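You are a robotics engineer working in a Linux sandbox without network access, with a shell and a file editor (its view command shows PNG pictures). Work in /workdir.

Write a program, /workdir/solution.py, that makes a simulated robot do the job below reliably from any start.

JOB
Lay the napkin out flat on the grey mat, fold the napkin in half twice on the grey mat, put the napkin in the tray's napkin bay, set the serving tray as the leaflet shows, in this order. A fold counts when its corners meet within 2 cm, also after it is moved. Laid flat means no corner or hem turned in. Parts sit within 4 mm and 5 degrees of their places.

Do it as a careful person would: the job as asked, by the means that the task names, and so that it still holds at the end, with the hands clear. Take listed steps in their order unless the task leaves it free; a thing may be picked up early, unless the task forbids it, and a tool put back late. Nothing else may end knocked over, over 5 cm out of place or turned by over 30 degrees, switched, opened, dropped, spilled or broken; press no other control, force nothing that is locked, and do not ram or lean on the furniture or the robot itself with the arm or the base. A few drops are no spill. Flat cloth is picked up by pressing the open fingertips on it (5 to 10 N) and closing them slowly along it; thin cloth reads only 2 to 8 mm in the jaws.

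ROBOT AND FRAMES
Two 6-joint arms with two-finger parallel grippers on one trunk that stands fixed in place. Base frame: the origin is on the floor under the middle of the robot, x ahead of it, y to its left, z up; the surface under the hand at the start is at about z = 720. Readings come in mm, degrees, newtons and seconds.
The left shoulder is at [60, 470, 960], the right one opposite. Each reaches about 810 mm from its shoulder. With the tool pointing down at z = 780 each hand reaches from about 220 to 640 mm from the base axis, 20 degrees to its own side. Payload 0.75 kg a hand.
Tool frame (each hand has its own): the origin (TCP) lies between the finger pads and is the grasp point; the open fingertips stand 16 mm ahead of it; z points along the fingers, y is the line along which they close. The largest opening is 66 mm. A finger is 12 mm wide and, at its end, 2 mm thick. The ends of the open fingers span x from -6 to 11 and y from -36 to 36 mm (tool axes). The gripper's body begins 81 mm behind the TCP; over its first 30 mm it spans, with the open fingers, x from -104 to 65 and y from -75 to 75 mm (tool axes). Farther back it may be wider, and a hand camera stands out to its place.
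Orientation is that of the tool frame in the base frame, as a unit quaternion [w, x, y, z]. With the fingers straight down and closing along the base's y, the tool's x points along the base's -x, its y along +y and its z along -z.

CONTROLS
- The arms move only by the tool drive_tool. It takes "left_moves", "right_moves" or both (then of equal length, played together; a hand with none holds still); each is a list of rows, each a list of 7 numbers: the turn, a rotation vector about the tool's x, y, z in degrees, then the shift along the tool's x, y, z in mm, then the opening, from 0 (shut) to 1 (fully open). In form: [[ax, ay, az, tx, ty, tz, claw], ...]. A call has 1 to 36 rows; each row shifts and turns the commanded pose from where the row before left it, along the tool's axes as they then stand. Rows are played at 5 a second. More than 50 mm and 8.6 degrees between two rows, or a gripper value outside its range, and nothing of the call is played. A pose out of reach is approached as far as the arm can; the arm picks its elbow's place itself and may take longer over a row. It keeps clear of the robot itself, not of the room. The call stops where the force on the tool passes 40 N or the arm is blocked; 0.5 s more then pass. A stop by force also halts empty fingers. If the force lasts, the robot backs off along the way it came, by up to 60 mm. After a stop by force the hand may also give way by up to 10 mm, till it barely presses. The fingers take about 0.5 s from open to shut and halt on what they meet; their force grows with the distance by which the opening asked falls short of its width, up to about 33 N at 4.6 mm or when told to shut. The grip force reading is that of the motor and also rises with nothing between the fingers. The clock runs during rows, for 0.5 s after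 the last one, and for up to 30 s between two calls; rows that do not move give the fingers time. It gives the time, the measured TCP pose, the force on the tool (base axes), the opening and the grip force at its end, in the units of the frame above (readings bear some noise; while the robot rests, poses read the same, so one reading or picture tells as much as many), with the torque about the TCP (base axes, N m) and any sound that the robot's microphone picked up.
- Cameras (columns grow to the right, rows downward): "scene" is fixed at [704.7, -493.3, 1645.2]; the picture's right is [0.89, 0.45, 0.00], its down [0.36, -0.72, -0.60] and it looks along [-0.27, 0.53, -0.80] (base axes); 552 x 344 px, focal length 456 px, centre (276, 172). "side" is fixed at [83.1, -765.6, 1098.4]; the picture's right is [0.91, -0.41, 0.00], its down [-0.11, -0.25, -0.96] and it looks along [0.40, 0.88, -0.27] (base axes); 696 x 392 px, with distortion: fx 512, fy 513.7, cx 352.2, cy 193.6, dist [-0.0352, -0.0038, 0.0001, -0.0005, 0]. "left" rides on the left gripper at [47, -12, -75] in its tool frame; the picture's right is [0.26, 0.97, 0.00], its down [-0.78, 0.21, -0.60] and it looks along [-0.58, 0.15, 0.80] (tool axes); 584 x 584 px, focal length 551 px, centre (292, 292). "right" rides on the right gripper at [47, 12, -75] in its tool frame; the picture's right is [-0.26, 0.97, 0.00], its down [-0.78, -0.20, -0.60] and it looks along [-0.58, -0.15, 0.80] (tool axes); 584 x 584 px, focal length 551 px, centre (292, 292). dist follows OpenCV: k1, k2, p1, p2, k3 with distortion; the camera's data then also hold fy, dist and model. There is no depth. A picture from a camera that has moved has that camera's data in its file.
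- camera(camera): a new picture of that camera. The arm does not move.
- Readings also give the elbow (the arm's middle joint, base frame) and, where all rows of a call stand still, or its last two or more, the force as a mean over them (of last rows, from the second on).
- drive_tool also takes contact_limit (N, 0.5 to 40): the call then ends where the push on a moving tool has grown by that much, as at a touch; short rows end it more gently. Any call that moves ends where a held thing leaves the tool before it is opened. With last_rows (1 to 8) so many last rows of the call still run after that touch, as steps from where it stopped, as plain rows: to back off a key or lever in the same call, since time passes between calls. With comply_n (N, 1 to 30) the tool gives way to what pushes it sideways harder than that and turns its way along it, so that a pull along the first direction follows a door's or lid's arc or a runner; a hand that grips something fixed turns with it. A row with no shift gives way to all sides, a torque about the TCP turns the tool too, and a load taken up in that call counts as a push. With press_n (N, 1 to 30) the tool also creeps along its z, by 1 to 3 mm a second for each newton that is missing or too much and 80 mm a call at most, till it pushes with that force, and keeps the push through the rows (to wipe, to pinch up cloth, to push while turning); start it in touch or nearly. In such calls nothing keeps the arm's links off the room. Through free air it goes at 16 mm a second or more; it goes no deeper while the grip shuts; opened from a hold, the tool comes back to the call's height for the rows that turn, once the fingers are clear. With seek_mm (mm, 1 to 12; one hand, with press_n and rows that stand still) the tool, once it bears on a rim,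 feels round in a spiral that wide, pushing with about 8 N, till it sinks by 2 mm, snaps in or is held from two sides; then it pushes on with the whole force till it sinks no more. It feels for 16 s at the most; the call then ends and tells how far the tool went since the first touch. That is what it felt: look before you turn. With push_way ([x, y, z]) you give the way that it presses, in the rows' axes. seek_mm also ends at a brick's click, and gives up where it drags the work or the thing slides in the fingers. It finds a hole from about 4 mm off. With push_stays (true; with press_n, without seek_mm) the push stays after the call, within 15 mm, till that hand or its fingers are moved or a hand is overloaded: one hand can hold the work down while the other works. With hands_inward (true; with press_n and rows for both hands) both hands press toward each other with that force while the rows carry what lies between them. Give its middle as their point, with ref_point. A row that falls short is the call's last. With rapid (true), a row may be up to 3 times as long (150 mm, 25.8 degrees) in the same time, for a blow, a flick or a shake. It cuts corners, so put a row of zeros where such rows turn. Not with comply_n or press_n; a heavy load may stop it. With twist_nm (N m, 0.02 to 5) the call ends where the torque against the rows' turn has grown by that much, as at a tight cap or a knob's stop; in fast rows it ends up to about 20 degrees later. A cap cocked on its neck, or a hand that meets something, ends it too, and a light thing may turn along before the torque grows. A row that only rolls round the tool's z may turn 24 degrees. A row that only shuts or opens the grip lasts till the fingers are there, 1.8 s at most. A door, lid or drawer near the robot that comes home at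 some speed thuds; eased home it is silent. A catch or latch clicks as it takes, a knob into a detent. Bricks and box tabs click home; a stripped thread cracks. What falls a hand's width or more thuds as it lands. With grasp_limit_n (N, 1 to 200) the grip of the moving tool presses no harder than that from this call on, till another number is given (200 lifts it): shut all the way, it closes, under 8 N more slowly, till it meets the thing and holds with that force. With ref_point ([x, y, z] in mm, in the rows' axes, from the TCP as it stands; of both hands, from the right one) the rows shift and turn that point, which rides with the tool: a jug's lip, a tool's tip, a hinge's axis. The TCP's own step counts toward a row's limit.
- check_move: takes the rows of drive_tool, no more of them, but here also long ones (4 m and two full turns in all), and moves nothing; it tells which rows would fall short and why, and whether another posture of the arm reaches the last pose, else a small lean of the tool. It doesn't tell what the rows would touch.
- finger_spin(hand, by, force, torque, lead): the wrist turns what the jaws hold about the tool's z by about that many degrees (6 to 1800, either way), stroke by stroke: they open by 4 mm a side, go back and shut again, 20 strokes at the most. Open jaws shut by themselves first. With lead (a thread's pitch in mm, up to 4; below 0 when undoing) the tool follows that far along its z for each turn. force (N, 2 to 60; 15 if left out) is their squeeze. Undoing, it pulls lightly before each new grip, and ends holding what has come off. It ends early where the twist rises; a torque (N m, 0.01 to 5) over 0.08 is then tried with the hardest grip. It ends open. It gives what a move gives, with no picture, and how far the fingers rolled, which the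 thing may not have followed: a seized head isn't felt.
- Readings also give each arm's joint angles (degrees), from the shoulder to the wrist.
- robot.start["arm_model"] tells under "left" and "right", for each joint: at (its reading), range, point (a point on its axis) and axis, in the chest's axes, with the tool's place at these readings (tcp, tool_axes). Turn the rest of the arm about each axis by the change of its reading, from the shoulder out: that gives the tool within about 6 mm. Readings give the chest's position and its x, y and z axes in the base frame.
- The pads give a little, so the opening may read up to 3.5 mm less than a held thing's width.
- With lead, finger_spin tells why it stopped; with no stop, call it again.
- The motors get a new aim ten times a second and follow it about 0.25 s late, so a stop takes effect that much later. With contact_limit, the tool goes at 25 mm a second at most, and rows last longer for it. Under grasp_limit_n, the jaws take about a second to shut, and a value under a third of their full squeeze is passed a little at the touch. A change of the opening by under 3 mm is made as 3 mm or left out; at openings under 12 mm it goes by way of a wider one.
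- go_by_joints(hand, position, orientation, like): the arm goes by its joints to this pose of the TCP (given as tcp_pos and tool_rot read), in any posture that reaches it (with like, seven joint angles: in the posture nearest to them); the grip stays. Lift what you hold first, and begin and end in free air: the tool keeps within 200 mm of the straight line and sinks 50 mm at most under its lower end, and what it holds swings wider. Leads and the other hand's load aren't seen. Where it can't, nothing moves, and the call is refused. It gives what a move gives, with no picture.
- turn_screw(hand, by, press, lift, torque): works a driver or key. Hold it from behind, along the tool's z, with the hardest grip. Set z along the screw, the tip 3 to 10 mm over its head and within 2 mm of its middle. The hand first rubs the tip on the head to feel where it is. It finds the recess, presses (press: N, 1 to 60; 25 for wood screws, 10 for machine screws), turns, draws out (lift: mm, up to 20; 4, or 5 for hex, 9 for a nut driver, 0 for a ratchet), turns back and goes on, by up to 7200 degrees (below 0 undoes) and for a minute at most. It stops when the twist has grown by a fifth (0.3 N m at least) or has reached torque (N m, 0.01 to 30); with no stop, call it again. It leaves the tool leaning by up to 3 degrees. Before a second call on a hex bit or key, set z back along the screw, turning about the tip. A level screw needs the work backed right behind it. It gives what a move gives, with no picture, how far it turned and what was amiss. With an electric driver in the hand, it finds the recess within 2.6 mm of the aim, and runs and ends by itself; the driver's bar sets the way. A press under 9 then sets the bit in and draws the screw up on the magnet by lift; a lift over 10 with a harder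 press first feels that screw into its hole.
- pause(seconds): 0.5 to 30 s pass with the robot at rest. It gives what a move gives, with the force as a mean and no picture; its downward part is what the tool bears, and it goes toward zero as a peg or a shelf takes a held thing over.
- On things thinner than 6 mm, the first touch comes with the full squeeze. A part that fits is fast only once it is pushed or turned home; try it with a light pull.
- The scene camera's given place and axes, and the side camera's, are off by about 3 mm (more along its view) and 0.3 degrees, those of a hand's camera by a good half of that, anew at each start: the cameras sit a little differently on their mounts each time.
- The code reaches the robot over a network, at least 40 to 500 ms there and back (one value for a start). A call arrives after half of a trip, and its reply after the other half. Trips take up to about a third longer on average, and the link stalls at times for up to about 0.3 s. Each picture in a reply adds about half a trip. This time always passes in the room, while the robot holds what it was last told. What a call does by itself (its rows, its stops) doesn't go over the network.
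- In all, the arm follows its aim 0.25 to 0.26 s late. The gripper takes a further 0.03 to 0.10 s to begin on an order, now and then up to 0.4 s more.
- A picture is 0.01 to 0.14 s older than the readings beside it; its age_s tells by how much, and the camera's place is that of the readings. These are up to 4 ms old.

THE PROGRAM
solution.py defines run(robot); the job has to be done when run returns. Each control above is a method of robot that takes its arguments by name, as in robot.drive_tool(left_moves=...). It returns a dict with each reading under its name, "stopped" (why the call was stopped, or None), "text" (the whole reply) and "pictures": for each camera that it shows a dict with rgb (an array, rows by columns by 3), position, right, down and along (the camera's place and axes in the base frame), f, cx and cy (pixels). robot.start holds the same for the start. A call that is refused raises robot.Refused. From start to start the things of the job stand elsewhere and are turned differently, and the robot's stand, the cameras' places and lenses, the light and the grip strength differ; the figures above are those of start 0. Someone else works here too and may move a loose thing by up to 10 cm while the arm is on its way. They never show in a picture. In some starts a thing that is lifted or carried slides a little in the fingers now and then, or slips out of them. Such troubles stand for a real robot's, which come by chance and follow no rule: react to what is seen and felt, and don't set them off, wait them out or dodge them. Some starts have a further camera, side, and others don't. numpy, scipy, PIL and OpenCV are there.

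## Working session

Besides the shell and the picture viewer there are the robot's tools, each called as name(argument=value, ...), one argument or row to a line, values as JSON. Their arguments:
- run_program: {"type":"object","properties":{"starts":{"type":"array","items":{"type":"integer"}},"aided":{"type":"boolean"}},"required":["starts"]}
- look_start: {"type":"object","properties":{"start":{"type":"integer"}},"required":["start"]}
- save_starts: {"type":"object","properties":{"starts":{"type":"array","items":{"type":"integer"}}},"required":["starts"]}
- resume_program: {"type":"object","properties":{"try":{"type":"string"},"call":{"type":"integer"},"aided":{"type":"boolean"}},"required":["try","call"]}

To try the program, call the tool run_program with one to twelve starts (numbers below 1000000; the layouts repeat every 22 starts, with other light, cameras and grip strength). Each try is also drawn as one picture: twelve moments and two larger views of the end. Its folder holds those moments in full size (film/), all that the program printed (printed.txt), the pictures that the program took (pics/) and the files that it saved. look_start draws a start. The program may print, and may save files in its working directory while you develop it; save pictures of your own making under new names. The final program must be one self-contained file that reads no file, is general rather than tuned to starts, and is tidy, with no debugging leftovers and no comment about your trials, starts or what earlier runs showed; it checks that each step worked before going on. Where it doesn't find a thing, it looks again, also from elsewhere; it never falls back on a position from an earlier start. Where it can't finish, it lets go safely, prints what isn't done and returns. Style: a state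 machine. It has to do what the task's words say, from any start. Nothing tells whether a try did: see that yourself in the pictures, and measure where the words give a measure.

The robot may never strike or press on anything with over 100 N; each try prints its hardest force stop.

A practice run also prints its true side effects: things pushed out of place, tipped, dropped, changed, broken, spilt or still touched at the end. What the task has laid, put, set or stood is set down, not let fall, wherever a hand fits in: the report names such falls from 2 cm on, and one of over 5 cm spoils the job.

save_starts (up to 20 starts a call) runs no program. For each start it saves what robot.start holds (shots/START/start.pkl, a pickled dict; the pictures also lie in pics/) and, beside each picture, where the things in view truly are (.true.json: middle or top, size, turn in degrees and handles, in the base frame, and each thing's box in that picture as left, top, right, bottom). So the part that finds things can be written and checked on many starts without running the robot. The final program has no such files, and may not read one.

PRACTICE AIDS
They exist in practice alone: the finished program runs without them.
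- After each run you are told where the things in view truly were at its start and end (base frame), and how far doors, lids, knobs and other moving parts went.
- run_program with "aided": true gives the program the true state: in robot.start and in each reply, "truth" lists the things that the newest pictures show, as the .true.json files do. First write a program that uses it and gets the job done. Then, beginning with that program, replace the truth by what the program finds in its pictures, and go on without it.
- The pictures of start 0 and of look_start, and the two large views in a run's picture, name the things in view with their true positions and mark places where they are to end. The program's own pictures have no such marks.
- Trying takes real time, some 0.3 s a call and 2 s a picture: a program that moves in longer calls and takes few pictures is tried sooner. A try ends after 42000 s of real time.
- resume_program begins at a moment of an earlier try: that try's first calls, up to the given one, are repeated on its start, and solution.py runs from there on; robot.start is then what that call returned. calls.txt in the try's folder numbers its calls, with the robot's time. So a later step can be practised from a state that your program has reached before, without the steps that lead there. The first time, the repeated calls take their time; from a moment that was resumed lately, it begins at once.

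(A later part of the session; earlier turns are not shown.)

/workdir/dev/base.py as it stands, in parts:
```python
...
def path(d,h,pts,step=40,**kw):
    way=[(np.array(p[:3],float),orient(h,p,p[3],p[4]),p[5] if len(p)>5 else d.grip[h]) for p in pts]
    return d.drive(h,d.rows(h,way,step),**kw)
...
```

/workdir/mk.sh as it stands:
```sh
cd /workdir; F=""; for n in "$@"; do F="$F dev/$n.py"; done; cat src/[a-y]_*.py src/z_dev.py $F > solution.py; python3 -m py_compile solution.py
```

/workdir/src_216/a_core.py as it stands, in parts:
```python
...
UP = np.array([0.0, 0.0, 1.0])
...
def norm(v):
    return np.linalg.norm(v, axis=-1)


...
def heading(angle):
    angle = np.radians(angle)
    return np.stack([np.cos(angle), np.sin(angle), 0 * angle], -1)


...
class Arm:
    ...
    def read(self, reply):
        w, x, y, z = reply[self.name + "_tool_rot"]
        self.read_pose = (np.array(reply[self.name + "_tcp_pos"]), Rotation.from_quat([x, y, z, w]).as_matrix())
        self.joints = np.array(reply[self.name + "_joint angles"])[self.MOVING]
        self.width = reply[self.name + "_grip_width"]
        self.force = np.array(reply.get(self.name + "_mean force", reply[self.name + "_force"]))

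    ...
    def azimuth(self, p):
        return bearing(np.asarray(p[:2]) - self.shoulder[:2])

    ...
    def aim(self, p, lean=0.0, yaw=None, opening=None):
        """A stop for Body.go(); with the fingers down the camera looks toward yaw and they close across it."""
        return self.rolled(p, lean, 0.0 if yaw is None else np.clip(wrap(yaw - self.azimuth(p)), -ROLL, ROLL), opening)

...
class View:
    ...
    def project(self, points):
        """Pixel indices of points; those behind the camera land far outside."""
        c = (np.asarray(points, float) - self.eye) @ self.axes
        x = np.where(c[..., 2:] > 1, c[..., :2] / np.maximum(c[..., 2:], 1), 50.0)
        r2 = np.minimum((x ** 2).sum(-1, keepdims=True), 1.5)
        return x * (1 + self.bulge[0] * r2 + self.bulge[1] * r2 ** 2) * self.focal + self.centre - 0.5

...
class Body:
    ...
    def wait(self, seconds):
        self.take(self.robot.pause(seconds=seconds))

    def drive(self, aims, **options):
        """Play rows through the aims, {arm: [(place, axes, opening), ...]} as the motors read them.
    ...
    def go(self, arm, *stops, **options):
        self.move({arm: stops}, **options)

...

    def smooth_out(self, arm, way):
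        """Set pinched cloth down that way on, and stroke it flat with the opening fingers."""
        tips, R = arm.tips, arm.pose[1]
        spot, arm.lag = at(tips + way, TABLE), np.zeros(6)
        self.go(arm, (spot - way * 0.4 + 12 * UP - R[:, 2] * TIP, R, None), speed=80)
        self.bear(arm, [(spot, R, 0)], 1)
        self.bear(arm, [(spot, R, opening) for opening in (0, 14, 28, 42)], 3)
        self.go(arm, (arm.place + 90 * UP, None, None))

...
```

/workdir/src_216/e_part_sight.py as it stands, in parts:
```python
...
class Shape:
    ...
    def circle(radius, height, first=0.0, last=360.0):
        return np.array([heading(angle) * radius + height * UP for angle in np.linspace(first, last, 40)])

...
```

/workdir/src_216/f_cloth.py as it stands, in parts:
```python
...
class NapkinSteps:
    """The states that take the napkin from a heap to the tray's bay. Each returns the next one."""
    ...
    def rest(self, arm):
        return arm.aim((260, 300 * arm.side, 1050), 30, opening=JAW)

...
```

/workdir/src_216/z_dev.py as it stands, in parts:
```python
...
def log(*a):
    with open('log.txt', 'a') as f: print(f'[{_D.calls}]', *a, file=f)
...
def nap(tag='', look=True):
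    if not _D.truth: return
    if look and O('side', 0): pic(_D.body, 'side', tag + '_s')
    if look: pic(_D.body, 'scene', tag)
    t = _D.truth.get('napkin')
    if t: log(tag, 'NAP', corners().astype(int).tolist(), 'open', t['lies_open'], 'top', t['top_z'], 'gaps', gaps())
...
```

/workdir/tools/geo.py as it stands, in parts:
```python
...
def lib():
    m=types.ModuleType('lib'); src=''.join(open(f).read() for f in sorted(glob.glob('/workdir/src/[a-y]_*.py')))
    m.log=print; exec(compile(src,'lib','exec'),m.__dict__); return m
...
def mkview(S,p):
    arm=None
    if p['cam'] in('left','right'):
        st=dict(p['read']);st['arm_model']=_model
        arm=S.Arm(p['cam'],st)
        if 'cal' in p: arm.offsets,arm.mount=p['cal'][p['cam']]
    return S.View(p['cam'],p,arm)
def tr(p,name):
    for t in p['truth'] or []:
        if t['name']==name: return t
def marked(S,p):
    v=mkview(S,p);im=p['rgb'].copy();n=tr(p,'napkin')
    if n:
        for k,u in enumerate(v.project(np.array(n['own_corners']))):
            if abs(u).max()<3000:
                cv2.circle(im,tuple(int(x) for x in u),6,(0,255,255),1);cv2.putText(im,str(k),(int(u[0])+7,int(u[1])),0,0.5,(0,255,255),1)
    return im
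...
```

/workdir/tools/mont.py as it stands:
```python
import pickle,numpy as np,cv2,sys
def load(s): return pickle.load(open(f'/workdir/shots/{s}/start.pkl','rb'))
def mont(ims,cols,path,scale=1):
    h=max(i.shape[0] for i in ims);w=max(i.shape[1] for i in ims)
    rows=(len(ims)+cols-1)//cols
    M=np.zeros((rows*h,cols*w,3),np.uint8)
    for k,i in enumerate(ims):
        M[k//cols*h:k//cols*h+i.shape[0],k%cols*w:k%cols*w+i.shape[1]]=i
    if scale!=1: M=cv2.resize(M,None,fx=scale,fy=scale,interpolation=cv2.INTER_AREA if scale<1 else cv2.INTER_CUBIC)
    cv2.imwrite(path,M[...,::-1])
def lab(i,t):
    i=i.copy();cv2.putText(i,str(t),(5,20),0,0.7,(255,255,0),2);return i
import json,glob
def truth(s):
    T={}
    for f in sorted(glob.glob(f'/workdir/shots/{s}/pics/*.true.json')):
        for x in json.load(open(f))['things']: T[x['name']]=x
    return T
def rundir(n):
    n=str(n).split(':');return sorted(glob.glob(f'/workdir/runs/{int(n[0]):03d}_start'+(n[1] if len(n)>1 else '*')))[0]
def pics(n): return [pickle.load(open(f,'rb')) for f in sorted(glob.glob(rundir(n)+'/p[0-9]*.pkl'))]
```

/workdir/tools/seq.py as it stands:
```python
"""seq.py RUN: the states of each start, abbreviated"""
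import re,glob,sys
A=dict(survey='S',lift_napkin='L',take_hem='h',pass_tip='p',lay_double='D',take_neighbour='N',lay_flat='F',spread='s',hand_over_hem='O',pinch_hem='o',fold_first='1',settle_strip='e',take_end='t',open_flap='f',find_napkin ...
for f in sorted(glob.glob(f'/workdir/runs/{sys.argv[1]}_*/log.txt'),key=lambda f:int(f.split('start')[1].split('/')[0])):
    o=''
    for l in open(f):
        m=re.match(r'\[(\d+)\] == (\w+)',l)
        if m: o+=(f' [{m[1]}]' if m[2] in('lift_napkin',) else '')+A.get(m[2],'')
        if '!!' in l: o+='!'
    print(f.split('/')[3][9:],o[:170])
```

```bash
cd /workdir && cat > tools/stw.py <<'E'
import sys,glob,re,numpy as np
np.set_printoptions(linewidth=200)
for r in sys.argv[1].split():
  for d in sorted(glob.glob(f'/workdir/runs/{r}_start*')):
    L=open(d+'/log.txt').read().split('\n');out=[];last=None
    for i,l in enumerate(L):
        if 'rel end' in l or 'rel pinched' in l or 'rel s_' in l:
            c=np.array(eval(l.split('(crease,way,up)')[1]));s=f"{l.split()[2]} u{c[:,1]} v{c[:,0]}".replace('  ',' ').replace('[ ','[')
            if out: out.append(s)
            last=s
        if '== stow' in l: out=[d.split('/')[-1],last]
        if out and ('scoop w' in l or '!!' in l): out.append(l.split(']',1)[1].strip()[:30])
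        if out and ' in NAP' in l:
            c=np.array(eval(l.split('NAP')[1].split('open')[0]));c=c-c.mean(0);out.append(f"in y{c[:,1].round().astype(int)}".replace('  ',' '))
        if out and ('bay margin' in l or '!!' in l): print(' | '.join(out));out=[]
E
python3 tools/stw.py "214 216"
```

```text
214_start46 | end u[7 -5 -2 1] v[22 22 -9 -35] | scoop w 7.6 | pinched u[7 -5 -2 1] v[22 22 -9 -35] | in y[ 9 -4 -4 -1] | end u[9 -4 -3 -2] v[20 19 -7 -33]
214_start47 | end u[4 1 -4 -2] v[19 -18  2 -3] | scoop w 2.7 | pinched u[4 1 -3 -2] v[19 -18  2 -3] | in y[-1 8 -6 -1] | end u[3 5 -5 -2] v[18 -18  3 -3]
214_start48 | end u[7 2 -8 0] v[20 -22 -20 22] | scoop w 2.4 | pinched u[6 3 -9 -1] v[20 -22 -20 21] | in y[ 7 -1 -8 2] | end u[7 -1 -9 2] v[18 -19 -15 16]
214_start49 | end u[10 2 -3 -9] v[20 16 -16 -22] | scoop w 2.5 | pinched u[10 2 -2 -9] v[20 16 -16 -21] | in y[ 12  6 -10 -8] | end u[11  6 -10 -7] v[20 15 -13 -22]
214_start72 | end u[5 -6 10 -8] v[7  9 -4 -13] | pinched u[7 -4 4 -7] v[7  8 -2 -13] | in y[ 13  6 -5 -15] | end u[14  7 -5 -15] v[6  6  0 -12]
214_start73 | end u[14 -8 -8 2] v[-12 15 12 -15] | pinched u[15 -5 -5 -5] v[-12 15 12 -15] | in y[ 11 -1  2 -11] | end u[9 -1  2 -11] v[-12 13 10 -12]
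216_start102 | end u[3 -2 4 -4] v[19 -11 -13  5] | scoop w 3.5 | pinched u[2 -3 4 -4] v[18 -11 -13  5] | in y[ 2 6 -2 -6] | end u[4 4 -3 -5] v[16 -15 -6  5]
216_start121 | end u[-8 -14 15  7] v[0 2 -3 1] | scoop w 2.4 | pinched u[-8 -14 15  7] v[0 2 -3 1] | in y[-2 -5 3 3] | end u[-2 -5 3 3] v[0 0 0 -1]
216_start125 | end u[2 -4 -3 4] v[2 1 -7 4] | scoop w 0.0 | !! stow the fingers did not ge
216_start125 | end u[2 -5 -2 4] v[2 1 -7 4] | scoop w 0.0 | !! stow the fingers did not ge
216_start125 | end u[2 -5 -2 4] v[2 1 -7 5] | scoop w 2.1 | pinched u[2 -4 -2 4] v[2 1 -7 5] | in y[ 10  8 -10 -8] | end u[11  7 -11 -8] v[0 -1 -5 6]
216_start132 | end u[-5 -9 3 11] v[5 -11  0  6] | scoop w 2.3 | pinched u[-5 -9 3 11] v[5 -11  0  6] | in y[-1 3 -6 5] | end u[0 0 -6 7] v[4 -14  2  7]
216_start144 | end u[6 -2  5 -10] v[-15  8  6  1] | scoop w 1.8 | pinched u[6 -2 5 -9] v[-16  8  6  1] | in y[11 -6 -5 0] | end u[8 -4 -4 0] v[-15  8  9 -2]
216_start148 | end u[2 -3 -2 3] v[5 6 -8 -3] | scoop w 0.0 | !! stow the fingers did not ge
216_start148 | end u[2 -3 -2 3] v[5 6 -8 -3] | scoop w 0.0 | !! stow the fingers did not ge
216_start148 | end u[2 -3 -2 3] v[5 6 -8 -3] | scoop w 0.0 | !! stow the fingers did not ge
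216_start148 | end u[2 -3 -2 3] v[5 6 -8 -3] | scoop w 0.0 | !! stow the fingers did not ge
216_start148 | end u[2 -3 -2 3] v[5 6 -8 -3] | scoop w 0.0 | !! stow the fingers did not ge
216_start148 | end u[2 -3 -2 3] v[5 6 -8 -3] | scoop w 0.0 | !! stow the fingers did not ge
216_start162 | end u[2 -6 2 1] v[-4 -3 3 3] | scoop w 2.8 | pinched u[2 -6 2 2] v[-4 -3 4 4] | in y[ 2 -1 -3 1] | end u[3 0 -3 1] v[-4 -6 4 6]
216_start167 | end u[2 1 -7 5] v[2 -2 4 -3] | scoop w 1.7 | pinched u[2 0 -7 4] v[1 -1 3 -3] | in y[ 11 -11 -16 15] | end u[11 -10 -16 15] v[2 -3 3 -2]
```

```bash
cd /workdir && python3 tools/tag.py 216 "stow" "scoop" 2 0 5
```

```text
(no output)
```

View /workdir/view/m.png

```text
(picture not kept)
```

```bash
cd /workdir && python3 tools/tag.py 216:102,121,125,132,144,162,167 "stow" "scoop" 290 0 5
```

```text
(no output)
```

View /workdir/view/m.png

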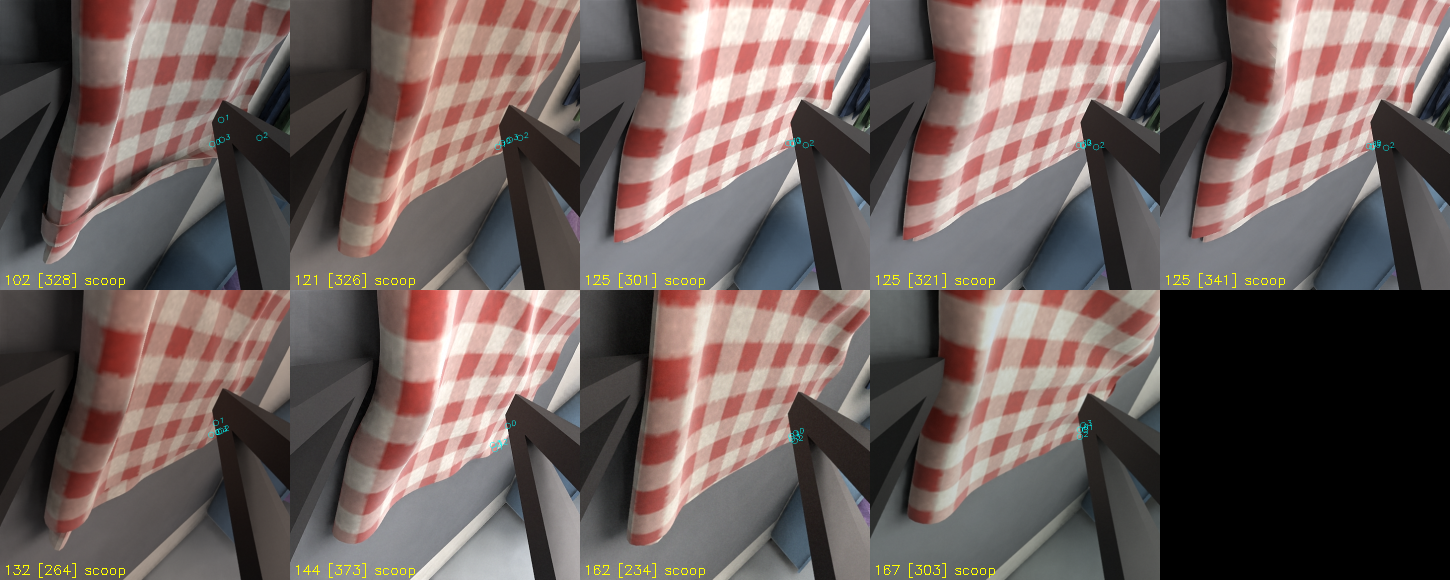

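```bash
cd /workdir && cat tools/looks.py; cat > tools/f2.py <<'E'
import sys,glob,re,numpy as np
np.set_printoptions(linewidth=200)
def rel(l): return np.array(eval(l.split('(crease,way,up)')[1]))
for r in sys.argv[1].split():
  for d in sorted(glob.glob(f'/workdir/runs/{r}_start*')):
    out=None
    for l in open(d+'/log.txt'):
        if 'rel start' in l:
            c=rel(l);top=np.argsort(c[:,1])[:2];bot=np.argsort(c[:,1])[2:];top=top[np.argsort(-c[top,2])];bot=bot[np.argsort(-c[bot,2])]
            f=lambda x:','.join(str(int(round(v))) for v in x)
            out=[d.split('/')[-1].replace('_start',':'),f"R({f(c[top[0]]-c[top[1]])}) L({f(c[bot[0]]-c[bot[1]])}) dv{c[top,0].mean()-c[bot,0].mean():.0f}"]
        if not out: continue
        if ' mouth ' in l: out.append('m'+f(np.array(l.split('[')[2].split(']')[0].split(),float)[:2]))
        if 'scoop w' in l or 'nip w' in l: out.append('w'+l.split()[-1])
        if '   tips ' in l: out.append('tips '+','.join(l.split()[2:]))
        if 'rel laid' in l or 'rel end' in l: c=rel(l);out.append(l.split()[2]+'(v,u)='+f((c[top].mean(0)-c[bot].mean(0))[:2])+f" g{np.linalg.norm(c[:,None]-c,axis=-1).max():.0f}")
        if '   flap ' in l: out.append('flap'+f(np.array(l.split('[')[2].split(']')[0].split(),float)))
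        if '   arc ' in l: out.append('e'+f(np.array(l.split('[')[2].split(']')[0].split(),float)))
        if '== stow' in l: out.append('STOW')
        if '!!' in l: out.append('!!'+l.split('!!')[1].strip()[:22])
        if 'bay margin' in l or '== lift_n' in l or '== settle_s' in l or '== end' in l: print(' '.join(out[:22]));out=None
E
python3 tools/f2.py "216"
```

```text
"""looks.py RUN...: index the looks at strips and squares"""
import sys;sys.path.insert(0,'/workdir/tools')
from geo import *
F='/workdir/looks.pkl'
def index(): return pickle.load(open(F,'rb')) if os.path.exists(F) else {}
def get(S,e):
    P=[pickle.load(open(f,'rb')) for f in e['files']];return [mkview(S,p) for p in P]
if __name__=='__main__':
    I=index()
    for r in sys.argv[1:]:
        for d in sorted(glob.glob(f'/workdir/runs/{r}_start*')):
            last=None
            for f in sorted(glob.glob(d+'/p[0-9]*.pkl')):
                p=pickle.load(open(f,'rb'));n=tr(p,'napkin')
                if p['cam']!='left' or p['tag'] not in('stereo','down') or p['state'] not in('settle_strip','check_strip','check_square','check_bay','stow'):
                    last=None;continue
                if last and last['state']==p['state'] and last['tag']==p['tag'] and p['calls']-last['end']<=2: last['files'].append(f);last['end']=p['calls']
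                else: last=I[(int(r),int(d.split('start')[1]),p['calls'])]=dict(state=p['state'],tag=p['tag'],files=[f],end=p['calls'],c=None)
                if n: last['c']=np.array(n['own_corners'],float);last['n']=n
    pickle.dump(I,open(F,'wb'))
    from collections import Counter
    print(Counter((k[0],e['state'],e['tag']) for k,e in I.items() if str(k[0]) in sys.argv))
216:102 R(15,27,22) L(-30,-3,0) dv-4 m-2,0 w2.3 laid(v,u)=10,-14 g46 tips -19,3,736,384 end(v,u)=10,-6 g37 flap68,126,4 w2.3 e-3,-7,-4 end(v,u)=-8,0 g47 STOW w3.5 end(v,u)=-1,-8 g41
216:121 R(-5,18,11) L(1,-7,0) dv-5 m-2,3 w1.9 laid(v,u)=4,5 g31 tips -17,4,737,382 end(v,u)=7,9 g19 flap70,142,5 w1.9 e-2,1,-7 end(v,u)=-2,22 g30 STOW w2.4 end(v,u)=0,6 g11
216:125 R(7,9,6) L(1,6,2) dv-7 m-6,7 w1.6 !!take_end the fingers d
216:125 R(22,10,3) L(1,6,1) dv-18 m1,16 w2.5 laid(v,u)=0,-10 g49 tips -19,5,737,367 end(v,u)=4,0 g24 flap52,142,8 w9.9 e6,-11,3 end(v,u)=-3,2 g21 STOW w0.0 !!stow the fingers did n end(v,u)=-3,2 g19 STOW w0.0 !!stow the fingers did n end(v,u)=-2,2 g19 STOW w2.1 end(v,u)=1,-18 g25
216:132 R(4,-1,1) L(-12,-5,0) dv6 m-2,4 w2.0 laid(v,u)=11,2 g41 tips -15,4,742,375 end(v,u)=14,11 g31 flap68,142,4 w8.6 e0,-8,-2 end(v,u)=6,14 g26 STOW w2.3 end(v,u)=10,0 g22
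216:144 R(-5,-15,0) L(13,-18,9) dv5 m-2,-2 w2.1 laid(v,u)=16,-4 g42 tips -18,3,739,393 end(v,u)=16,4 g29 flap68,140,4 w2.1 e2,-10,4 end(v,u)=14,4 g24 STOW w1.8 end(v,u)=17,-8 g31
216:148 R(9,10,6) L(-1,-6,0) dv-1 m-8,-1 w1.6 !!take_end the fingers d
216:148 R(12,9,1) L(-1,-5,0) dv-6 m-6,5 w1.9 laid(v,u)=2,-8 g34 tips -17,3,738,380 end(v,u)=1,0 g16 flap76,126,3 w1.9 e3,-3,2 end(v,u)=-11,1 g20 STOW w0.0 !!stow the fingers did n end(v,u)=-11,1 g20 STOW w0.0 !!stow the fingers did n end(v,u)=-11,1 g20 STOW w0.0 !!stow the fingers did n
216:162 R(1,7,5) L(1,-9,0) dv-1 m15,0 w1.9 laid(v,u)=12,-3 g38 tips -12,7,746,382 end(v,u)=14,4 g16 flap60,136,7 w1.9 e6,-16,6 end(v,u)=6,4 g10 STOW w2.8 end(v,u)=10,-2 g12
216:167 R(-3,5,1) L(5,-3,0) dv1 m-16,7 w1.9 laid(v,u)=-6,-13 g32 tips -19,6,737,374 end(v,u)=2,-6 g15 STOW w1.7 end(v,u)=0,-26 g32
216:171 R(2,-6,7) L(8,-4,5) dv-24 m11,7 w0.0 !!take_end the fingers d
216:171 R(-3,12,16) L(8,-5,4) dv-26 m8,6 w1.7 !!take_end the fingers d
216:171 R(-1,1,12) L(8,-4,4) dv-26 m16,3 w0.0 !!take_end the fingers d
216:171 R(-1,5,13) L(7,-5,4) dv-27 m13,4 w0.0 !!take_end the fingers d
216:98 R(-4,31,14) L(0,-15,0) dv-12 m28,5 w0.0 !!take_end the fingers d
216:98 R(-8,30,8) L(0,-14,0) dv-14 m28,9 w1.1 !!take_end the fingers d
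216:98 R(-1,30,3) L(0,-14,0) dv-16 m17,18 w2.2 laid(v,u)=1,-3 g33 tips -14,4,742,367 end(v,u)=-2,2 g25 flap34,142,16 w1.6 e7,-5,2 end(v,u)=-17,3 g39 flap80,68,6 w1.6 e5,-1,3 end(v,u)=-58,33 g127 STOW w2.4
```

```bash
cd /workdir && cat > tools/hl.py <<'E'
import sys,glob,re,numpy as np
for r in sys.argv[1].split():
  for d in sorted(glob.glob(f'/workdir/runs/{r}_start*')):
    out=None;last=None
    for l in open(d+'/log.txt'):
        if 'NAP' in l: last=np.array(eval(l.split('NAP')[1].split('open')[0]))
        if '== hand_over_hem' in l:
            o=np.argsort(last[:,0]);near,far=o[:2],o[2:];near=near[np.argsort(last[near,1])];far=far[np.argsort(last[far,1])];out=[d.split('/')[-1].replace('_start',':')];l='[] flat NAP'
        if out is None: continue
        if 'NAP' in l and l.split()[1] in('flat','hang','laid','free') or 'NAP' in l and st=='settle_strip':
            c=last;a=c[near[1]]-c[near[0]];a=a/np.linalg.norm(a);b=np.cross(a,[0,0,1]);t=l.split()[1]
            s=f"{np.linalg.norm(c[near[0]]-c[near[1]]):.0f}/{np.linalg.norm(c[far[0]]-c[far[1]]):.0f}"
            if t!='flat': s+=' '+' '.join(f"({(c[far[i]]-c[near[i]])@b:.0f},{(c[far[i]]-c[near[i]])@a:.0f},{(c[far[i]]-c[near[i]])[2]:.0f})" for i in(0,1))
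            out.append(t+' '+s+';')
        if '==' in l: st=l.split()[2]
        if '== take_end' in l or '== lift_n' in l or '== end' in l: print(' '.join(out[:8]));out=None
E
python3 tools/hl.py "216"
```

```text
Traceback (most recent call last):
  File "/workdir/tools/hl.py", line 10, in <module>
    if 'NAP' in l and l.split()[1] in('flat','hang','laid','free') or 'NAP' in l and st=='settle_strip':
                                                                                     ^^
NameError: name 'st' is not defined. Did you mean: 't'?
```

```bash
cd /workdir && sed -i 's/    out=None;last=None/    out=None;last=None;st=0/' tools/hl.py; python3 tools/hl.py "216" 2>&1 | cut -c1-330
```

```text
216:102 flat 371/360; hang 370/365 (47,14,8) (38,8,4); laid 365/344 (15,25,22) (31,2,0); free 365/344 (15,25,22) (31,3,0); seen 367/346 (15,25,21) (29,4,0); seen 377/354 (15,28,22) (30,3,0);
216:121 flat 370/366; hang 366/366 (39,9,2) (6,7,6); laid 365/359 (-5,16,11) (-1,9,0); free 363/356 (-5,15,11) (-1,7,0); seen 364/356 (-5,15,11) (-1,7,0); seen 376/364 (-5,18,11) (-1,7,0);
216:125 flat 373/374; hang 373/374 (33,6,-2) (6,5,7); laid 362/369 (54,3,0) (1,6,1); free 360/365 (52,5,0) (1,6,0); seen 361/366 (52,4,0) (0,6,1); seen 378/374 (7,10,5) (0,6,1); seen 377/374 (7,9,5) (0,6,1);
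216:132 flat 368/373; hang 362/371 (11,4,-2) (22,14,2); laid 366/374 (1,-6,2) (20,2,0); free 362/370 (0,-5,1) (21,2,0); seen 361/372 (1,-6,1) (11,5,0); seen 366/373 (5,-1,1) (12,6,0);
216:144 flat 369/371; hang 365/366 (1,16,0) (26,16,26); laid 370/370 (3,16,0) (-15,16,-9); free 370/371 (4,16,0) (-15,17,-9); seen 368/371 (5,16,0) (-14,17,-9); seen 370/374 (5,15,0) (-14,18,-9);
216:148 flat 374/374; hang 375/373 (25,13,-6) (28,11,6); laid 365/365 (7,7,4) (1,7,1); free 362/360 (11,8,4) (-0,5,1); seen 364/362 (10,7,4) (-0,5,1); seen 378/374 (9,9,6) (0,5,1); seen 378/374 (10,10,6) (0,5,0);
216:162 flat 370/376; hang 374/374 (33,8,-2) (17,7,8); laid 367/369 (1,7,5) (-1,9,0); free 367/369 (1,7,5) (0,9,0); seen 368/369 (1,8,5) (-0,9,0); seen 374/375 (1,7,5) (-1,9,0);
216:167 flat 372/368; hang 373/367 (12,9,6) (22,4,3); laid 369/362 (-2,8,6) (5,1,1); free 372/362 (-2,6,0) (5,-4,0); seen 373/363 (-1,6,0) (6,-4,0); seen 377/368 (-3,5,1) (5,-4,0);
216:171 flat 369/376; hang 369/372 (13,-6,2) (2,-3,0); laid 357/369 (-1,-17,0) (9,-5,4); free 361/371 (0,-15,4) (9,-5,4); seen 363/374 (0,-15,4) (8,-4,4); seen 374/375 (2,-6,7) (7,-4,5);
216:98 flat 367/358; hang 371/355 (25,28,1) (25,13,4); laid 365/353 (-7,29,14) (2,16,0); free 365/352 (-6,29,14) (1,15,0); seen 365/351 (-6,29,14) (-0,14,0); seen 373/357 (-5,31,14) (0,15,0);
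```

```bash
cd /workdir && sed -i "s/            if t!='flat': s+=/            if t=='flat': s+=f\" shear {(c[far].mean(0)-c[near].mean(0))@a:.0f} near{near} z{c[:,2]-720}\"\n            if t!='flat': s+=/" tools/hl.py; python3 tools/hl.py "216 214" 2>&1 | sed 's/laid.*seen/seen/' | cut -c1-200; grep -h -E "sides|pull|shift|NAP" runs/216_start144/log.txt | sed -n 6,22p | sed 's/\[\[.*\]\]//' | cut -c1-120
```

```text
216:102 flat 371/360 shear 10 near[2 1] z[ 1  1  5 22]; hang 370/365 (47,14,8) (38,8,4); seen 377/354 (15,28,22) (30,3,0);
216:121 flat 370/366 shear 8 near[2 1] z[ 1  1  4 11]; hang 366/366 (39,9,2) (6,7,6); seen 376/364 (-5,18,11) (-1,7,0);
216:125 flat 373/374 shear 5 near[2 1] z[1 1 3 4]; hang 373/374 (33,6,-2) (6,5,7); seen 377/374 (7,9,5) (0,6,1);
216:132 flat 368/373 shear 6 near[2 1] z[1 1 1 1]; hang 362/371 (11,4,-2) (22,14,2); seen 366/373 (5,-1,1) (12,6,0);
216:144 flat 369/371 shear -3 near[2 3] z[1 1 1 1]; hang 365/366 (1,16,0) (26,16,26); seen 370/374 (5,15,0) (-14,18,-9);
216:148 flat 374/374 shear 3 near[2 1] z[1 1 2 1]; hang 375/373 (25,13,-6) (28,11,6); seen 378/374 (10,10,6) (0,5,0);
216:162 flat 370/376 shear 3 near[2 1] z[1 2 1 4]; hang 374/374 (33,8,-2) (17,7,8); seen 374/375 (1,7,5) (-1,9,0);
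216:167 flat 372/368 shear -2 near[2 3] z[1 1 1 1]; hang 373/367 (12,9,6) (22,4,3); seen 377/368 (-3,5,1) (5,-4,0);
216:171 flat 369/376 shear -1 near[1 0] z[1 1 6 2]; hang 369/372 (13,-6,2) (2,-3,0); seen 374/375 (2,-6,7) (7,-4,5);
216:98 flat 367/358 shear 7 near[2 1] z[ 2  3 11 14]; hang 371/355 (25,28,1) (25,13,4); seen 373/357 (-5,31,14) (0,15,0);
214:44 flat 367/374 shear 5 near[2 1] z[1 1 1 3]; hang 358/359 (9,22,-37) (22,19,4); seen 371/372 (39,23,7) (-0,21,0);
214:44 flat 371/357 shear 3 near[1 2] z[ 1  1  2 18];
214:45 flat 372/367 shear 5 near[3 2] z[11  1  4  3]; hang 363/365 (42,-24,4) (13,-30,-66); seen 375/369 (3,-28,8) (70,-40,0);
214:46 flat 375/374 shear 6 near[2 1] z[1 2 1 2]; hang 374/361 (-2,19,15) (12,6,6); seen 376/371 (-8,16,1) (-1,11,0);
214:47 flat 368/362 shear 12 near[2 1] z[ 1  1  8 11]; hang 365/364 (19,20,15) (14,17,-19); seen 376/364 (-12,18,11) (39,3,0);
214:48 flat 373/377 shear -3 near[2 3] z[1 1 1 1]; hang 374/375 (-1,8,-2) (-0,9,0); seen 379/378 (3,8,0) (2,7,0);
214:49 flat 373/371 shear 6 near[2 1] z[1 1 8 4]; hang 371/341 (32,36,24) (17,5,4); seen 377/365 (-11,21,5) (5,8,0);
214:72 flat 366/374 shear 4 near[2 1] z[1 1 5 1]; hang 373/360 (7,23,9) (16,9,6); seen 374/367 (-12,18,1) (-3,11,0);
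214:73 flat 358/375 shear 4 near[3 2] z[ 1  1 15  1]; hang 362/368 (18,-6,0) (24,0,2); seen 373/372 (6,1,0) (3,1,9);
214:74 flat 362/375 shear -5 near[0 3] z[9 1 8 1]; hang 356/340 (3,30,13) (18,14,5); seen 371/363 (-13,26,-5) (-1,18,8);
Traceback (most recent call last):
  File "/workdir/tools/hl.py", line 6, in <module>
    if 'NAP' in l: last=np.array(eval(l.split('NAP')[1].split('open')[0]))
                                 ~~~~^^^^^^^^^^^^^^^^^^^^^^^^^^^^^^^^^^^^
  File "<string>", line 1, in <module>
NameError: name 'KIN' is not defined
[93]    hang NAP  open 0.08 top 1470.0 gaps [312, 187, 173, 333, 490, 23]
[103] hung NAP  open 0.17 top 1052.0 gaps [308, 179, 355, 311, 433, 185]
[108]    seen NAP  open 0.3 top 901.0 gaps [319, 198, 269, 265, 430, 184]
[118] curtain NAP  open 0.15 top 1152.0 gaps [363, 358, 335, 305, 501, 458]
[120] laid NAP  open 0.88 top 764.0 gaps [339, 275, 312, 323, 479, 399]
[131]    seen NAP  open 0.91 top 756.0 gaps [339, 290, 353, 339, 525, 400]
[131]    shift [606. 390. 721.] [655.3 467.7 721. ] skew [4.] to [564.  339.2 720. ] -20
[142]    seen NAP  open 0.95 top 735.0 gaps [367, 334, 349, 353, 524, 468]
[142]    shift [678. 440. 721.] [691.6 464.5 721. ] skew [16.] to [572.2 339.6 720. ] -22
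[155]    seen NAP  open 0.95 top 730.0 gaps [370, 358, 347, 353, 524, 486]
[155]    shift [662. 458. 721.] [672.7 474.9 721. ] skew [4.] to [577.2 343.5 720. ] -23
[168]    seen NAP  open 0.95 top 730.0 gaps [370, 356, 348, 353, 523, 485]
[168]    sides [369.7 363.3 377.6 376.8] cuts [ 7.  5.  7. 19.] diagonals 514 537
[181]    seen NAP  open 0.95 top 730.0 gaps [370, 356, 348, 350, 523, 484]
[181]    sides [368.7 362.2 379.1 374.4] cuts [ 7.  5.  7. 17.] diagonals 512 537
[189] ear NAP  open 0.92 top 788.0 gaps [373, 372, 343, 337, 515, 488]
[201]    seen NAP  open 0.91 top 745.0 gaps [373, 372, 301, 324, 515, 446]
```

```bash
cd /workdir && python3 tools/seq.py 216 | cut -c1-420; for d in runs/216_start* runs/214_start*; do echo -n "${d#runs/} "; awk '/== lift_napkin/{f=1} f&&/ pinch /&&!p{p=1;printf "%s ", $0} f&&/ hang NAP/&&!q{q=1;printf "%s ",$0} f&&/ grip .* tip/{print $0; exit}' $d/log.txt | sed 's/tips.*w /w /; s/ F \[[^]]*\]//; s/open.*gaps \[[^]]*\]//; s/\[[0-9]*\]  *//g; s/  */ /g' | cut -c1-210; done
```

```text
98 S [29]LhphphDN! [114]LhphphphphDNFsOo1et!et!et2cfcfcWB
102 S [29]LhphphDNFsOo1et2cfcWBBP
106 S [29]LhDNFs! [220]LhDNFs! [515]LhDNFs
121 S [29]LhphphDNFsOo1et2cfcWBBP
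125 S [29]LhDNFsOo1et!et2cfcW!cW!cWBP
129 S [29]LhDN! [66]LhphphphphDN! [200]LhDN! [241]LhphphDN! [319]LhphphDN! [401]L
132 S [29]LhDNFsOo1et2cfcWBP
144 S [29]LhphphDNFsOo1et2cfcWBBP
148 S [29]LhDNFsOo1et!et2cfcW!cW!cW!cW!cW!cW!c! [426]Lhphphphph
162 S [29]LhDNFsOo1et2cfcWBP
167 S [29]LhphphDNFsOo1et2cWBP
171 S [29]LhDN! [70]LhphphDNFsOo1et!et!et!et!e! [370]LhDNFs
216_start102 pinch [360. 154. 728.1] w 1.7 hang NAP [[334, 51, 1449], [358, 62, 1183], [373, -28, 1075], [321, 1, 1158]] grip [ 340.6 42.1 1460.5] tip [ 350.6 -39.9 1049.5] True
216_start106 pinch [280. 234. 727.5] w 1.6 hang NAP [[329, 45, 1443], [325, 5, 1166], [402, 9, 1015], [352, 8, 1162]] grip [ 340.4 41.5 1458.8] tip [ 394.4 11.5 1015.8] True
216_start121 pinch [396. 120. 728.1] w 1.4 hang NAP [[343, 26, 1422], [334, 59, 1151], [347, -37, 1102], [297, 11, 1188]] grip [ 339.6 41.5 1460.4] tip [ 341.6 -52.5 1065.4] True
216_start125 pinch [420. 170. 729.4] w 1.6 hang NAP [[341, 35, 1440], [374, 20, 1145], [335, 99, 1017], [311, 54, 1160]] grip [ 337. 42. 1460.6] tip [ 339. 60. 1013.6] True
216_start129 pinch [364. 234. 724.] w 1.6 hang NAP [[332, 44, 1446], [300, -14, 1165], [339, 45, 1003], [297, -24, 1164]] grip [ 336. 39.7 1458.3] tip [342. 45.7 999.3] True
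216_start132 pinch [290. 208. 726.9] w 2.0 hang NAP [[330, 54, 1456], [406, 65, 1164], [307, 38, 1014], [305, -6, 1145]] grip [ 334.6 41.7 1458.8] tip [ 320.6 -0.3 1011.8] True
216_start144 pinch [422. 30. 727.8] w 2.8 hang NAP [[343, 24, 1420], [364, 35, 1153], [256, 45, 1081], [379, 72, 1237]] grip [ 345.1 38.1 1451.5] tip [ 275.1 4.1 1064.5] True
216_start148 pinch [346. 138. 725.7] w 1.9 hang NAP [[336, 41, 1447], [324, 82, 1154], [379, 24, 986], [302, 17, 1153]] grip [ 337.8 43.3 1457.8] tip [375.8 21.3 986.8] True
216_start162 pinch [338. 238. 726.2] w 1.6 hang NAP [[335, 57, 1450], [351, 44, 1165], [280, 28, 1023], [316, 16, 1154]] grip [ 338.2 40.3 1458.9] tip [ 288.2 -25.7 1015.9] True
216_start167 pinch [398. 96. 726.9] w 2.3 hang NAP [[347, 45, 1436], [272, 70, 1280], [380, -5, 1078], [341, -45, 1206]] grip [ 339.4 43.2 1460.9] tip [ 357.4 -38.8 1069.9] True
216_start171 pinch [316. 120. 726.] w 2.1 hang NAP [[346, 40, 1430], [383, 72, 1166], [360, 59, 1017], [301, 74, 1188]] grip [ 339.3 43.5 1460.4] tip [ 361.3 57.5 1021.4] True
216_start98 pinch [340. 296. 725.7] w 1.6 hang NAP [[339, 45, 1448], [341, 19, 1153], [337, -67, 1040], [353, -23, 1153]] grip [ 340. 39. 1458.1] tip [ 350. -55. 1031.1] True
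214_start44 pinch [290. 208. 726.9] w 1.7 hang NAP [[344, 45, 1445], [305, 37, 1141], [346, 10, 988], [352, -40, 1164]] grip [ 339.3 44.1 1460.9] tip [341.3 6.1 989.9] True
214_start45 pinch [352. 78. 728.1] w 1.5 hang NAP [[331, 49, 1452], [332, -68, 1168], [364, 33, 990], [345, -58, 1165]] grip [ 337.5 43.1 1459.7] tip [359.5 33.1 988.7] True
214_start46 pinch [310. 84. 729.2] w 2.5 hang NAP [[333, 34, 1444], [296, -52, 1143], [334, -6, 985], [347, -49, 1160]] grip [ 337.4 42.2 1460.7] tip [335.4 0.2 985.7] True
214_start47 pinch [406. -2. 727.9] w 3.8 hang NAP [[330, 119, 1360], [317, 137, 1105], [355, 32, 1096], [369, 222, 1193]] grip [ 319.2 129.3 1398.9] tip [ 325.2 67.3 1059.9] True
214_start48 pinch [368. 0. 728.8] w 2.2 hang NAP [[334, 31, 1430], [393, 64, 1187], [255, 65, 1121], [298, 65, 1212]] grip [ 339.8 41.4 1456.8] tip [ 289.8 15.4 1081.8] True
214_start49 pinch [340. 234. 725.2] w 1.7 hang NAP [[350, 46, 1434], [310, -11, 1164], [329, 49, 1007], [312, 13, 1174]] grip [ 339.6 41.9 1458.8] tip [ 321.6 43.9 1007.8] True
214_start72 pinch [304. 46. 725.9] w 1.4 hang NAP [[329, 54, 1444], [330, -8, 1161], [310, 25, 1002], [296, 7, 1173]] grip [ 338.4 45.8 1461.6] tip [ 324.4 27.8 1006.6] True
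214_start73 pinch [334. 78. 724.1] w 1.9 hang NAP [[331, 50, 1444], [329, -47, 1171], [347, 31, 1000], [315, -48, 1181]] grip [ 340.6 43.2 1460.5] tip [ 350.6 25.2 1001.5] True
214_start74 pinch [338. 238. 727.] w 1.6 hang NAP [[341, 53, 1456], [375, -37, 1169], [384, 29, 993], [316, 0, 1162]] grip [ 338. 41.4 1459.1] tip [376. 23.4 996.1] True
214_start75 pinch [388. 104. 724.8] w 1.5 hang NAP [[322, 54, 1459], [342, -76, 1179], [354, 38, 997], [349, -55, 1172]] grip [ 339.5 43.1 1462.6] tip [357.5 37.1 995.6] True
214_start76 pinch [342. 292. 726.4] w 1.4 hang NAP [[333, 46, 1444], [321, -30, 1164], [343, 34, 997], [304, -28, 1159]] grip [ 336.6 38. 1456.7] tip [ 338.6 28. 1001.7] True
214_start77 pinch [394. 120. 726.3] w 2.1 hang NAP [[343, 44, 1441], [314, 43, 1147], [404, 45, 996], [326, 61, 1161]] grip [ 340.3 42.7 1462.5] tip [402.3 40.7 999.5] True
```

```bash
cd /workdir && for r in 214_start44 216_start98; do sed -n '/def lift_napkin/,/def hands/p;/def take_hem/,/middle, half/p;/    def pinch(/,/def check_grip/p' runs/$r/solution.py > /tmp/$r.txt; done; diff /tmp/214_start44.txt /tmp/216_start98.txt; cat tools/first.py; cat tools/tag.py
```

```text
"""first.py RUN state N box cols: the first look of every visit of a state, in all starts"""
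import sys,re,subprocess;sys.path.insert(0,'/workdir/tools')
from geo import *
import warnings;warnings.simplefilter('ignore')
S=lib();run,st,N,half,cols=sys.argv[1],sys.argv[2],int(sys.argv[3]),int(sys.argv[4]),int(sys.argv[5]);which=int(sys.argv[6]) if len(sys.argv)>6 else 0;ims=[]
for d in sorted(glob.glob(f'/workdir/runs/{run}_start*'),key=lambda d:int(d.split('start')[1])):
    s=d.split('start')[1];P=pics(f'{run}:{s}');marks=[(int(a),b) for a,b in re.findall(r'\[(\d+)\] == (\w+)',open(d+'/log.txt').read())]
    for (a,name),(b,nxt) in zip(marks,marks[1:]):
        if name!=st: continue
        G=[]
        for p in P:
            if p['tag']=='down' and a<p['calls']<=b:
                if G and p['calls']-G[-1][-1]['calls']<4: G[-1].append(p)
                else: G.append([p])
        if not G: continue
        g=G[which];n=tr(g[-1],'napkin');c=n['centre'] if n else (450,350);box=(c[0]-half,c[0]+half,c[1]-half,c[1]+half);res=2*half/N
        X=np.stack([*np.meshgrid(box[1]-res*np.arange(N),box[3]-res*np.arange(N),indexing='ij'),np.full((N,N),721.)],-1);im=np.full((N,N,3),np.nan,np.float32)
        for p in g:
            v=mkview(S,p);im=np.where(np.isnan(im),v.shows(cv2.GaussianBlur(v.rgb,(0,0),1),X),im)
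        im=grid(np.nan_to_num(im).astype(np.uint8),box[1],box[3],res,200)
        for j,q in enumerate(n['own_corners'] if n else []):
            u=(int((box[3]-q[1])/res),int((box[1]-q[0])/res));cv2.circle(im,u,3,(0,255,255),1);cv2.putText(im,str(j),(u[0]+4,u[1]),0,0.4,(0,255,255),1)
        cv2.putText(im,f"{s} [{a}] {'FAIL' if nxt=='recover' else ''} n{len(G)}",(3,N-6),0,0.5,(255,255,0),1);ims.append(im)
mont(ims,cols,'/workdir/view/m.png')
"""tag.py RUN state tag N half cols [centre]: crop of every picture with that tag, round the napkin (or a centre)"""
import sys,re;sys.path.insert(0,'/workdir/tools')
from geo import *
import warnings;warnings.simplefilter('ignore')
S=lib();run,st,tags,N,half,cols=sys.argv[1],sys.argv[2],sys.argv[3].split(),int(sys.argv[4]),int(sys.argv[5]),int(sys.argv[6]);ims=[]
only=run.split(':')[1].split(',') if ':' in run else None;run=run.split(':')[0]
for d in sorted(glob.glob(f'/workdir/runs/{run}_start*'),key=lambda d:int(d.split('start')[1])):
    s=d.split('start')[1]
    if only and s not in only: continue
    for p in pics(f'{run}:{s}'):
        if p['tag'] in tags and p['state'] in st.split():
            n=tr(p,'napkin');v=mkview(S,p);im=marked(S,p)
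            if half:
                c=np.array(eval(sys.argv[7]) if len(sys.argv)>7 else n['centre'] if n else (450,300,750),float);u=v.project(c);r=half*v.focal[0]/np.linalg.norm(c-v.eye)
                im=cv2.warpAffine(p['rgb'],np.array([[N/2/r,0,N/2-u[0]*N/2/r],[0,N/2/r,N/2-u[1]*N/2/r]]),(N,N),flags=cv2.INTER_CUBIC)
                for k,w in enumerate(v.project(np.array(n['own_corners'])) if n else []):
                    w=(w-u)*N/2/r+N/2;cv2.circle(im,(int(w[0]),int(w[1])),3,(0,255,255),1)
            else: im=cv2.resize(im,(N,N),interpolation=cv2.INTER_AREA)
            cv2.putText(im,f"{s} [{p['calls']}] {p['tag']}",(3,N-6),0,0.45,(255,255,0),1);ims.append(im)
mont(ims,cols,'/workdir/view/m.png')
```

```bash
cd /workdir && cat > tools/heap.py <<'E'
import sys,re;sys.path.insert(0,'/workdir/tools')
from geo import *
import warnings;warnings.simplefilter('ignore')
S=lib();ims=[];i2=[];N=250
for rid in sys.argv[1].split():
    d=rundir(rid);P=[pickle.load(open(f,'rb')) for f in sorted(glob.glob(d+'/p[0-9]*.pkl'))[16:26]]
    spot=np.array(re.search(r'pinch \[([^]]*)\]',open(d+'/log.txt').read())[1].split(),float)
    p=P[0];v=mkview(S,p);n=tr(p,'napkin');u=v.project(np.array(n['centre']));r=150*v.focal[0]/np.linalg.norm(n['centre']-v.eye);k=N/2/r
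    im=cv2.warpAffine(p['rgb'],np.array([[k,0,N/2-u[0]*k],[0,k,N/2-u[1]*k]]),(N,N),flags=cv2.INTER_CUBIC)
    for j,w in enumerate(v.project(np.array(n['own_corners']+[spot]))):
        w=((w-u)*k+N/2).astype(int);cv2.circle(im,tuple(w.tolist()),3,(0,255,255) if j<4 else (0,255,0),1 if j<4 else -1)
    ims.append(lab(im,rid));p=[p for p in P if p['tag']=='round!'][1];i2.append(cv2.resize(marked(S,p),(N,N),interpolation=cv2.INTER_AREA))
mont(ims+i2,len(ims),'/workdir/view/m.png')
E
python3 tools/heap.py "216:102 216:121 216:144 216:167 216:98 216:148"
```

```text
(no output)
```

View /workdir/view/m.png

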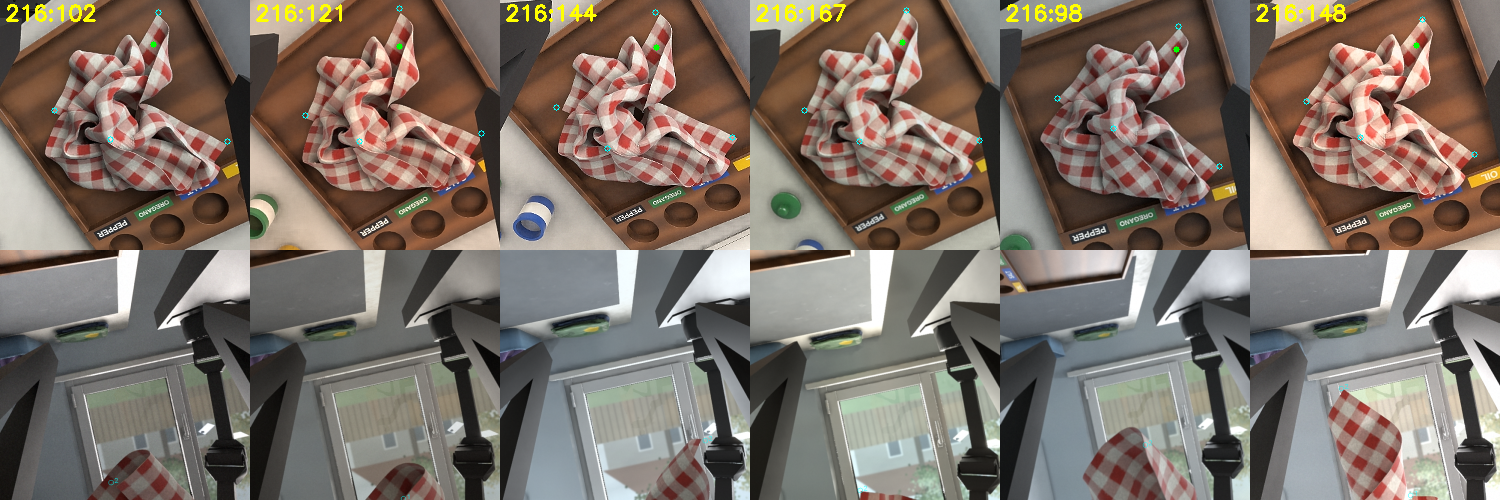

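```bash
cd /workdir && python3 - <<'E'
import sys;sys.path.insert(0,'/workdir/tools'); from ed import *
sub(A,'''    def smooth_out(self, arm, way):''','''    def shake(self, arm, way):
        """Shake hanging cloth out, that way and back, and let it come to rest."""
        p, R = arm.command
        self.drive({arm: [(p + way * share, R, arm.opening) for share in (0.5, -1, 1, -1, 1, -1, 1, -1, 0.5, 0, 0)]}, rapid=True)
        self.wait(1.0)

    def smooth_out(self, arm, way):''')
E
cat > dev/xs.py <<'E'
def _th(self):
    left = self.left; self.body.go(left, left.aim((340, 40, 1460), 90)); self.body.wait(2); nap('before')
    a = left.azimuth(left.place)
    for w in (heading(a + 90) * 70, heading(a) * 50 + UP * 50, heading(a + 90) * 70):
        self.body.shake(left, w); nap('after'); log(left.width, left.force)
    for _ in range(3): self.body.wait(0.5); nap('later')
NapkinSteps.take_hem = _th
E
sh mk.sh main xs
```

```text
(no output)
```

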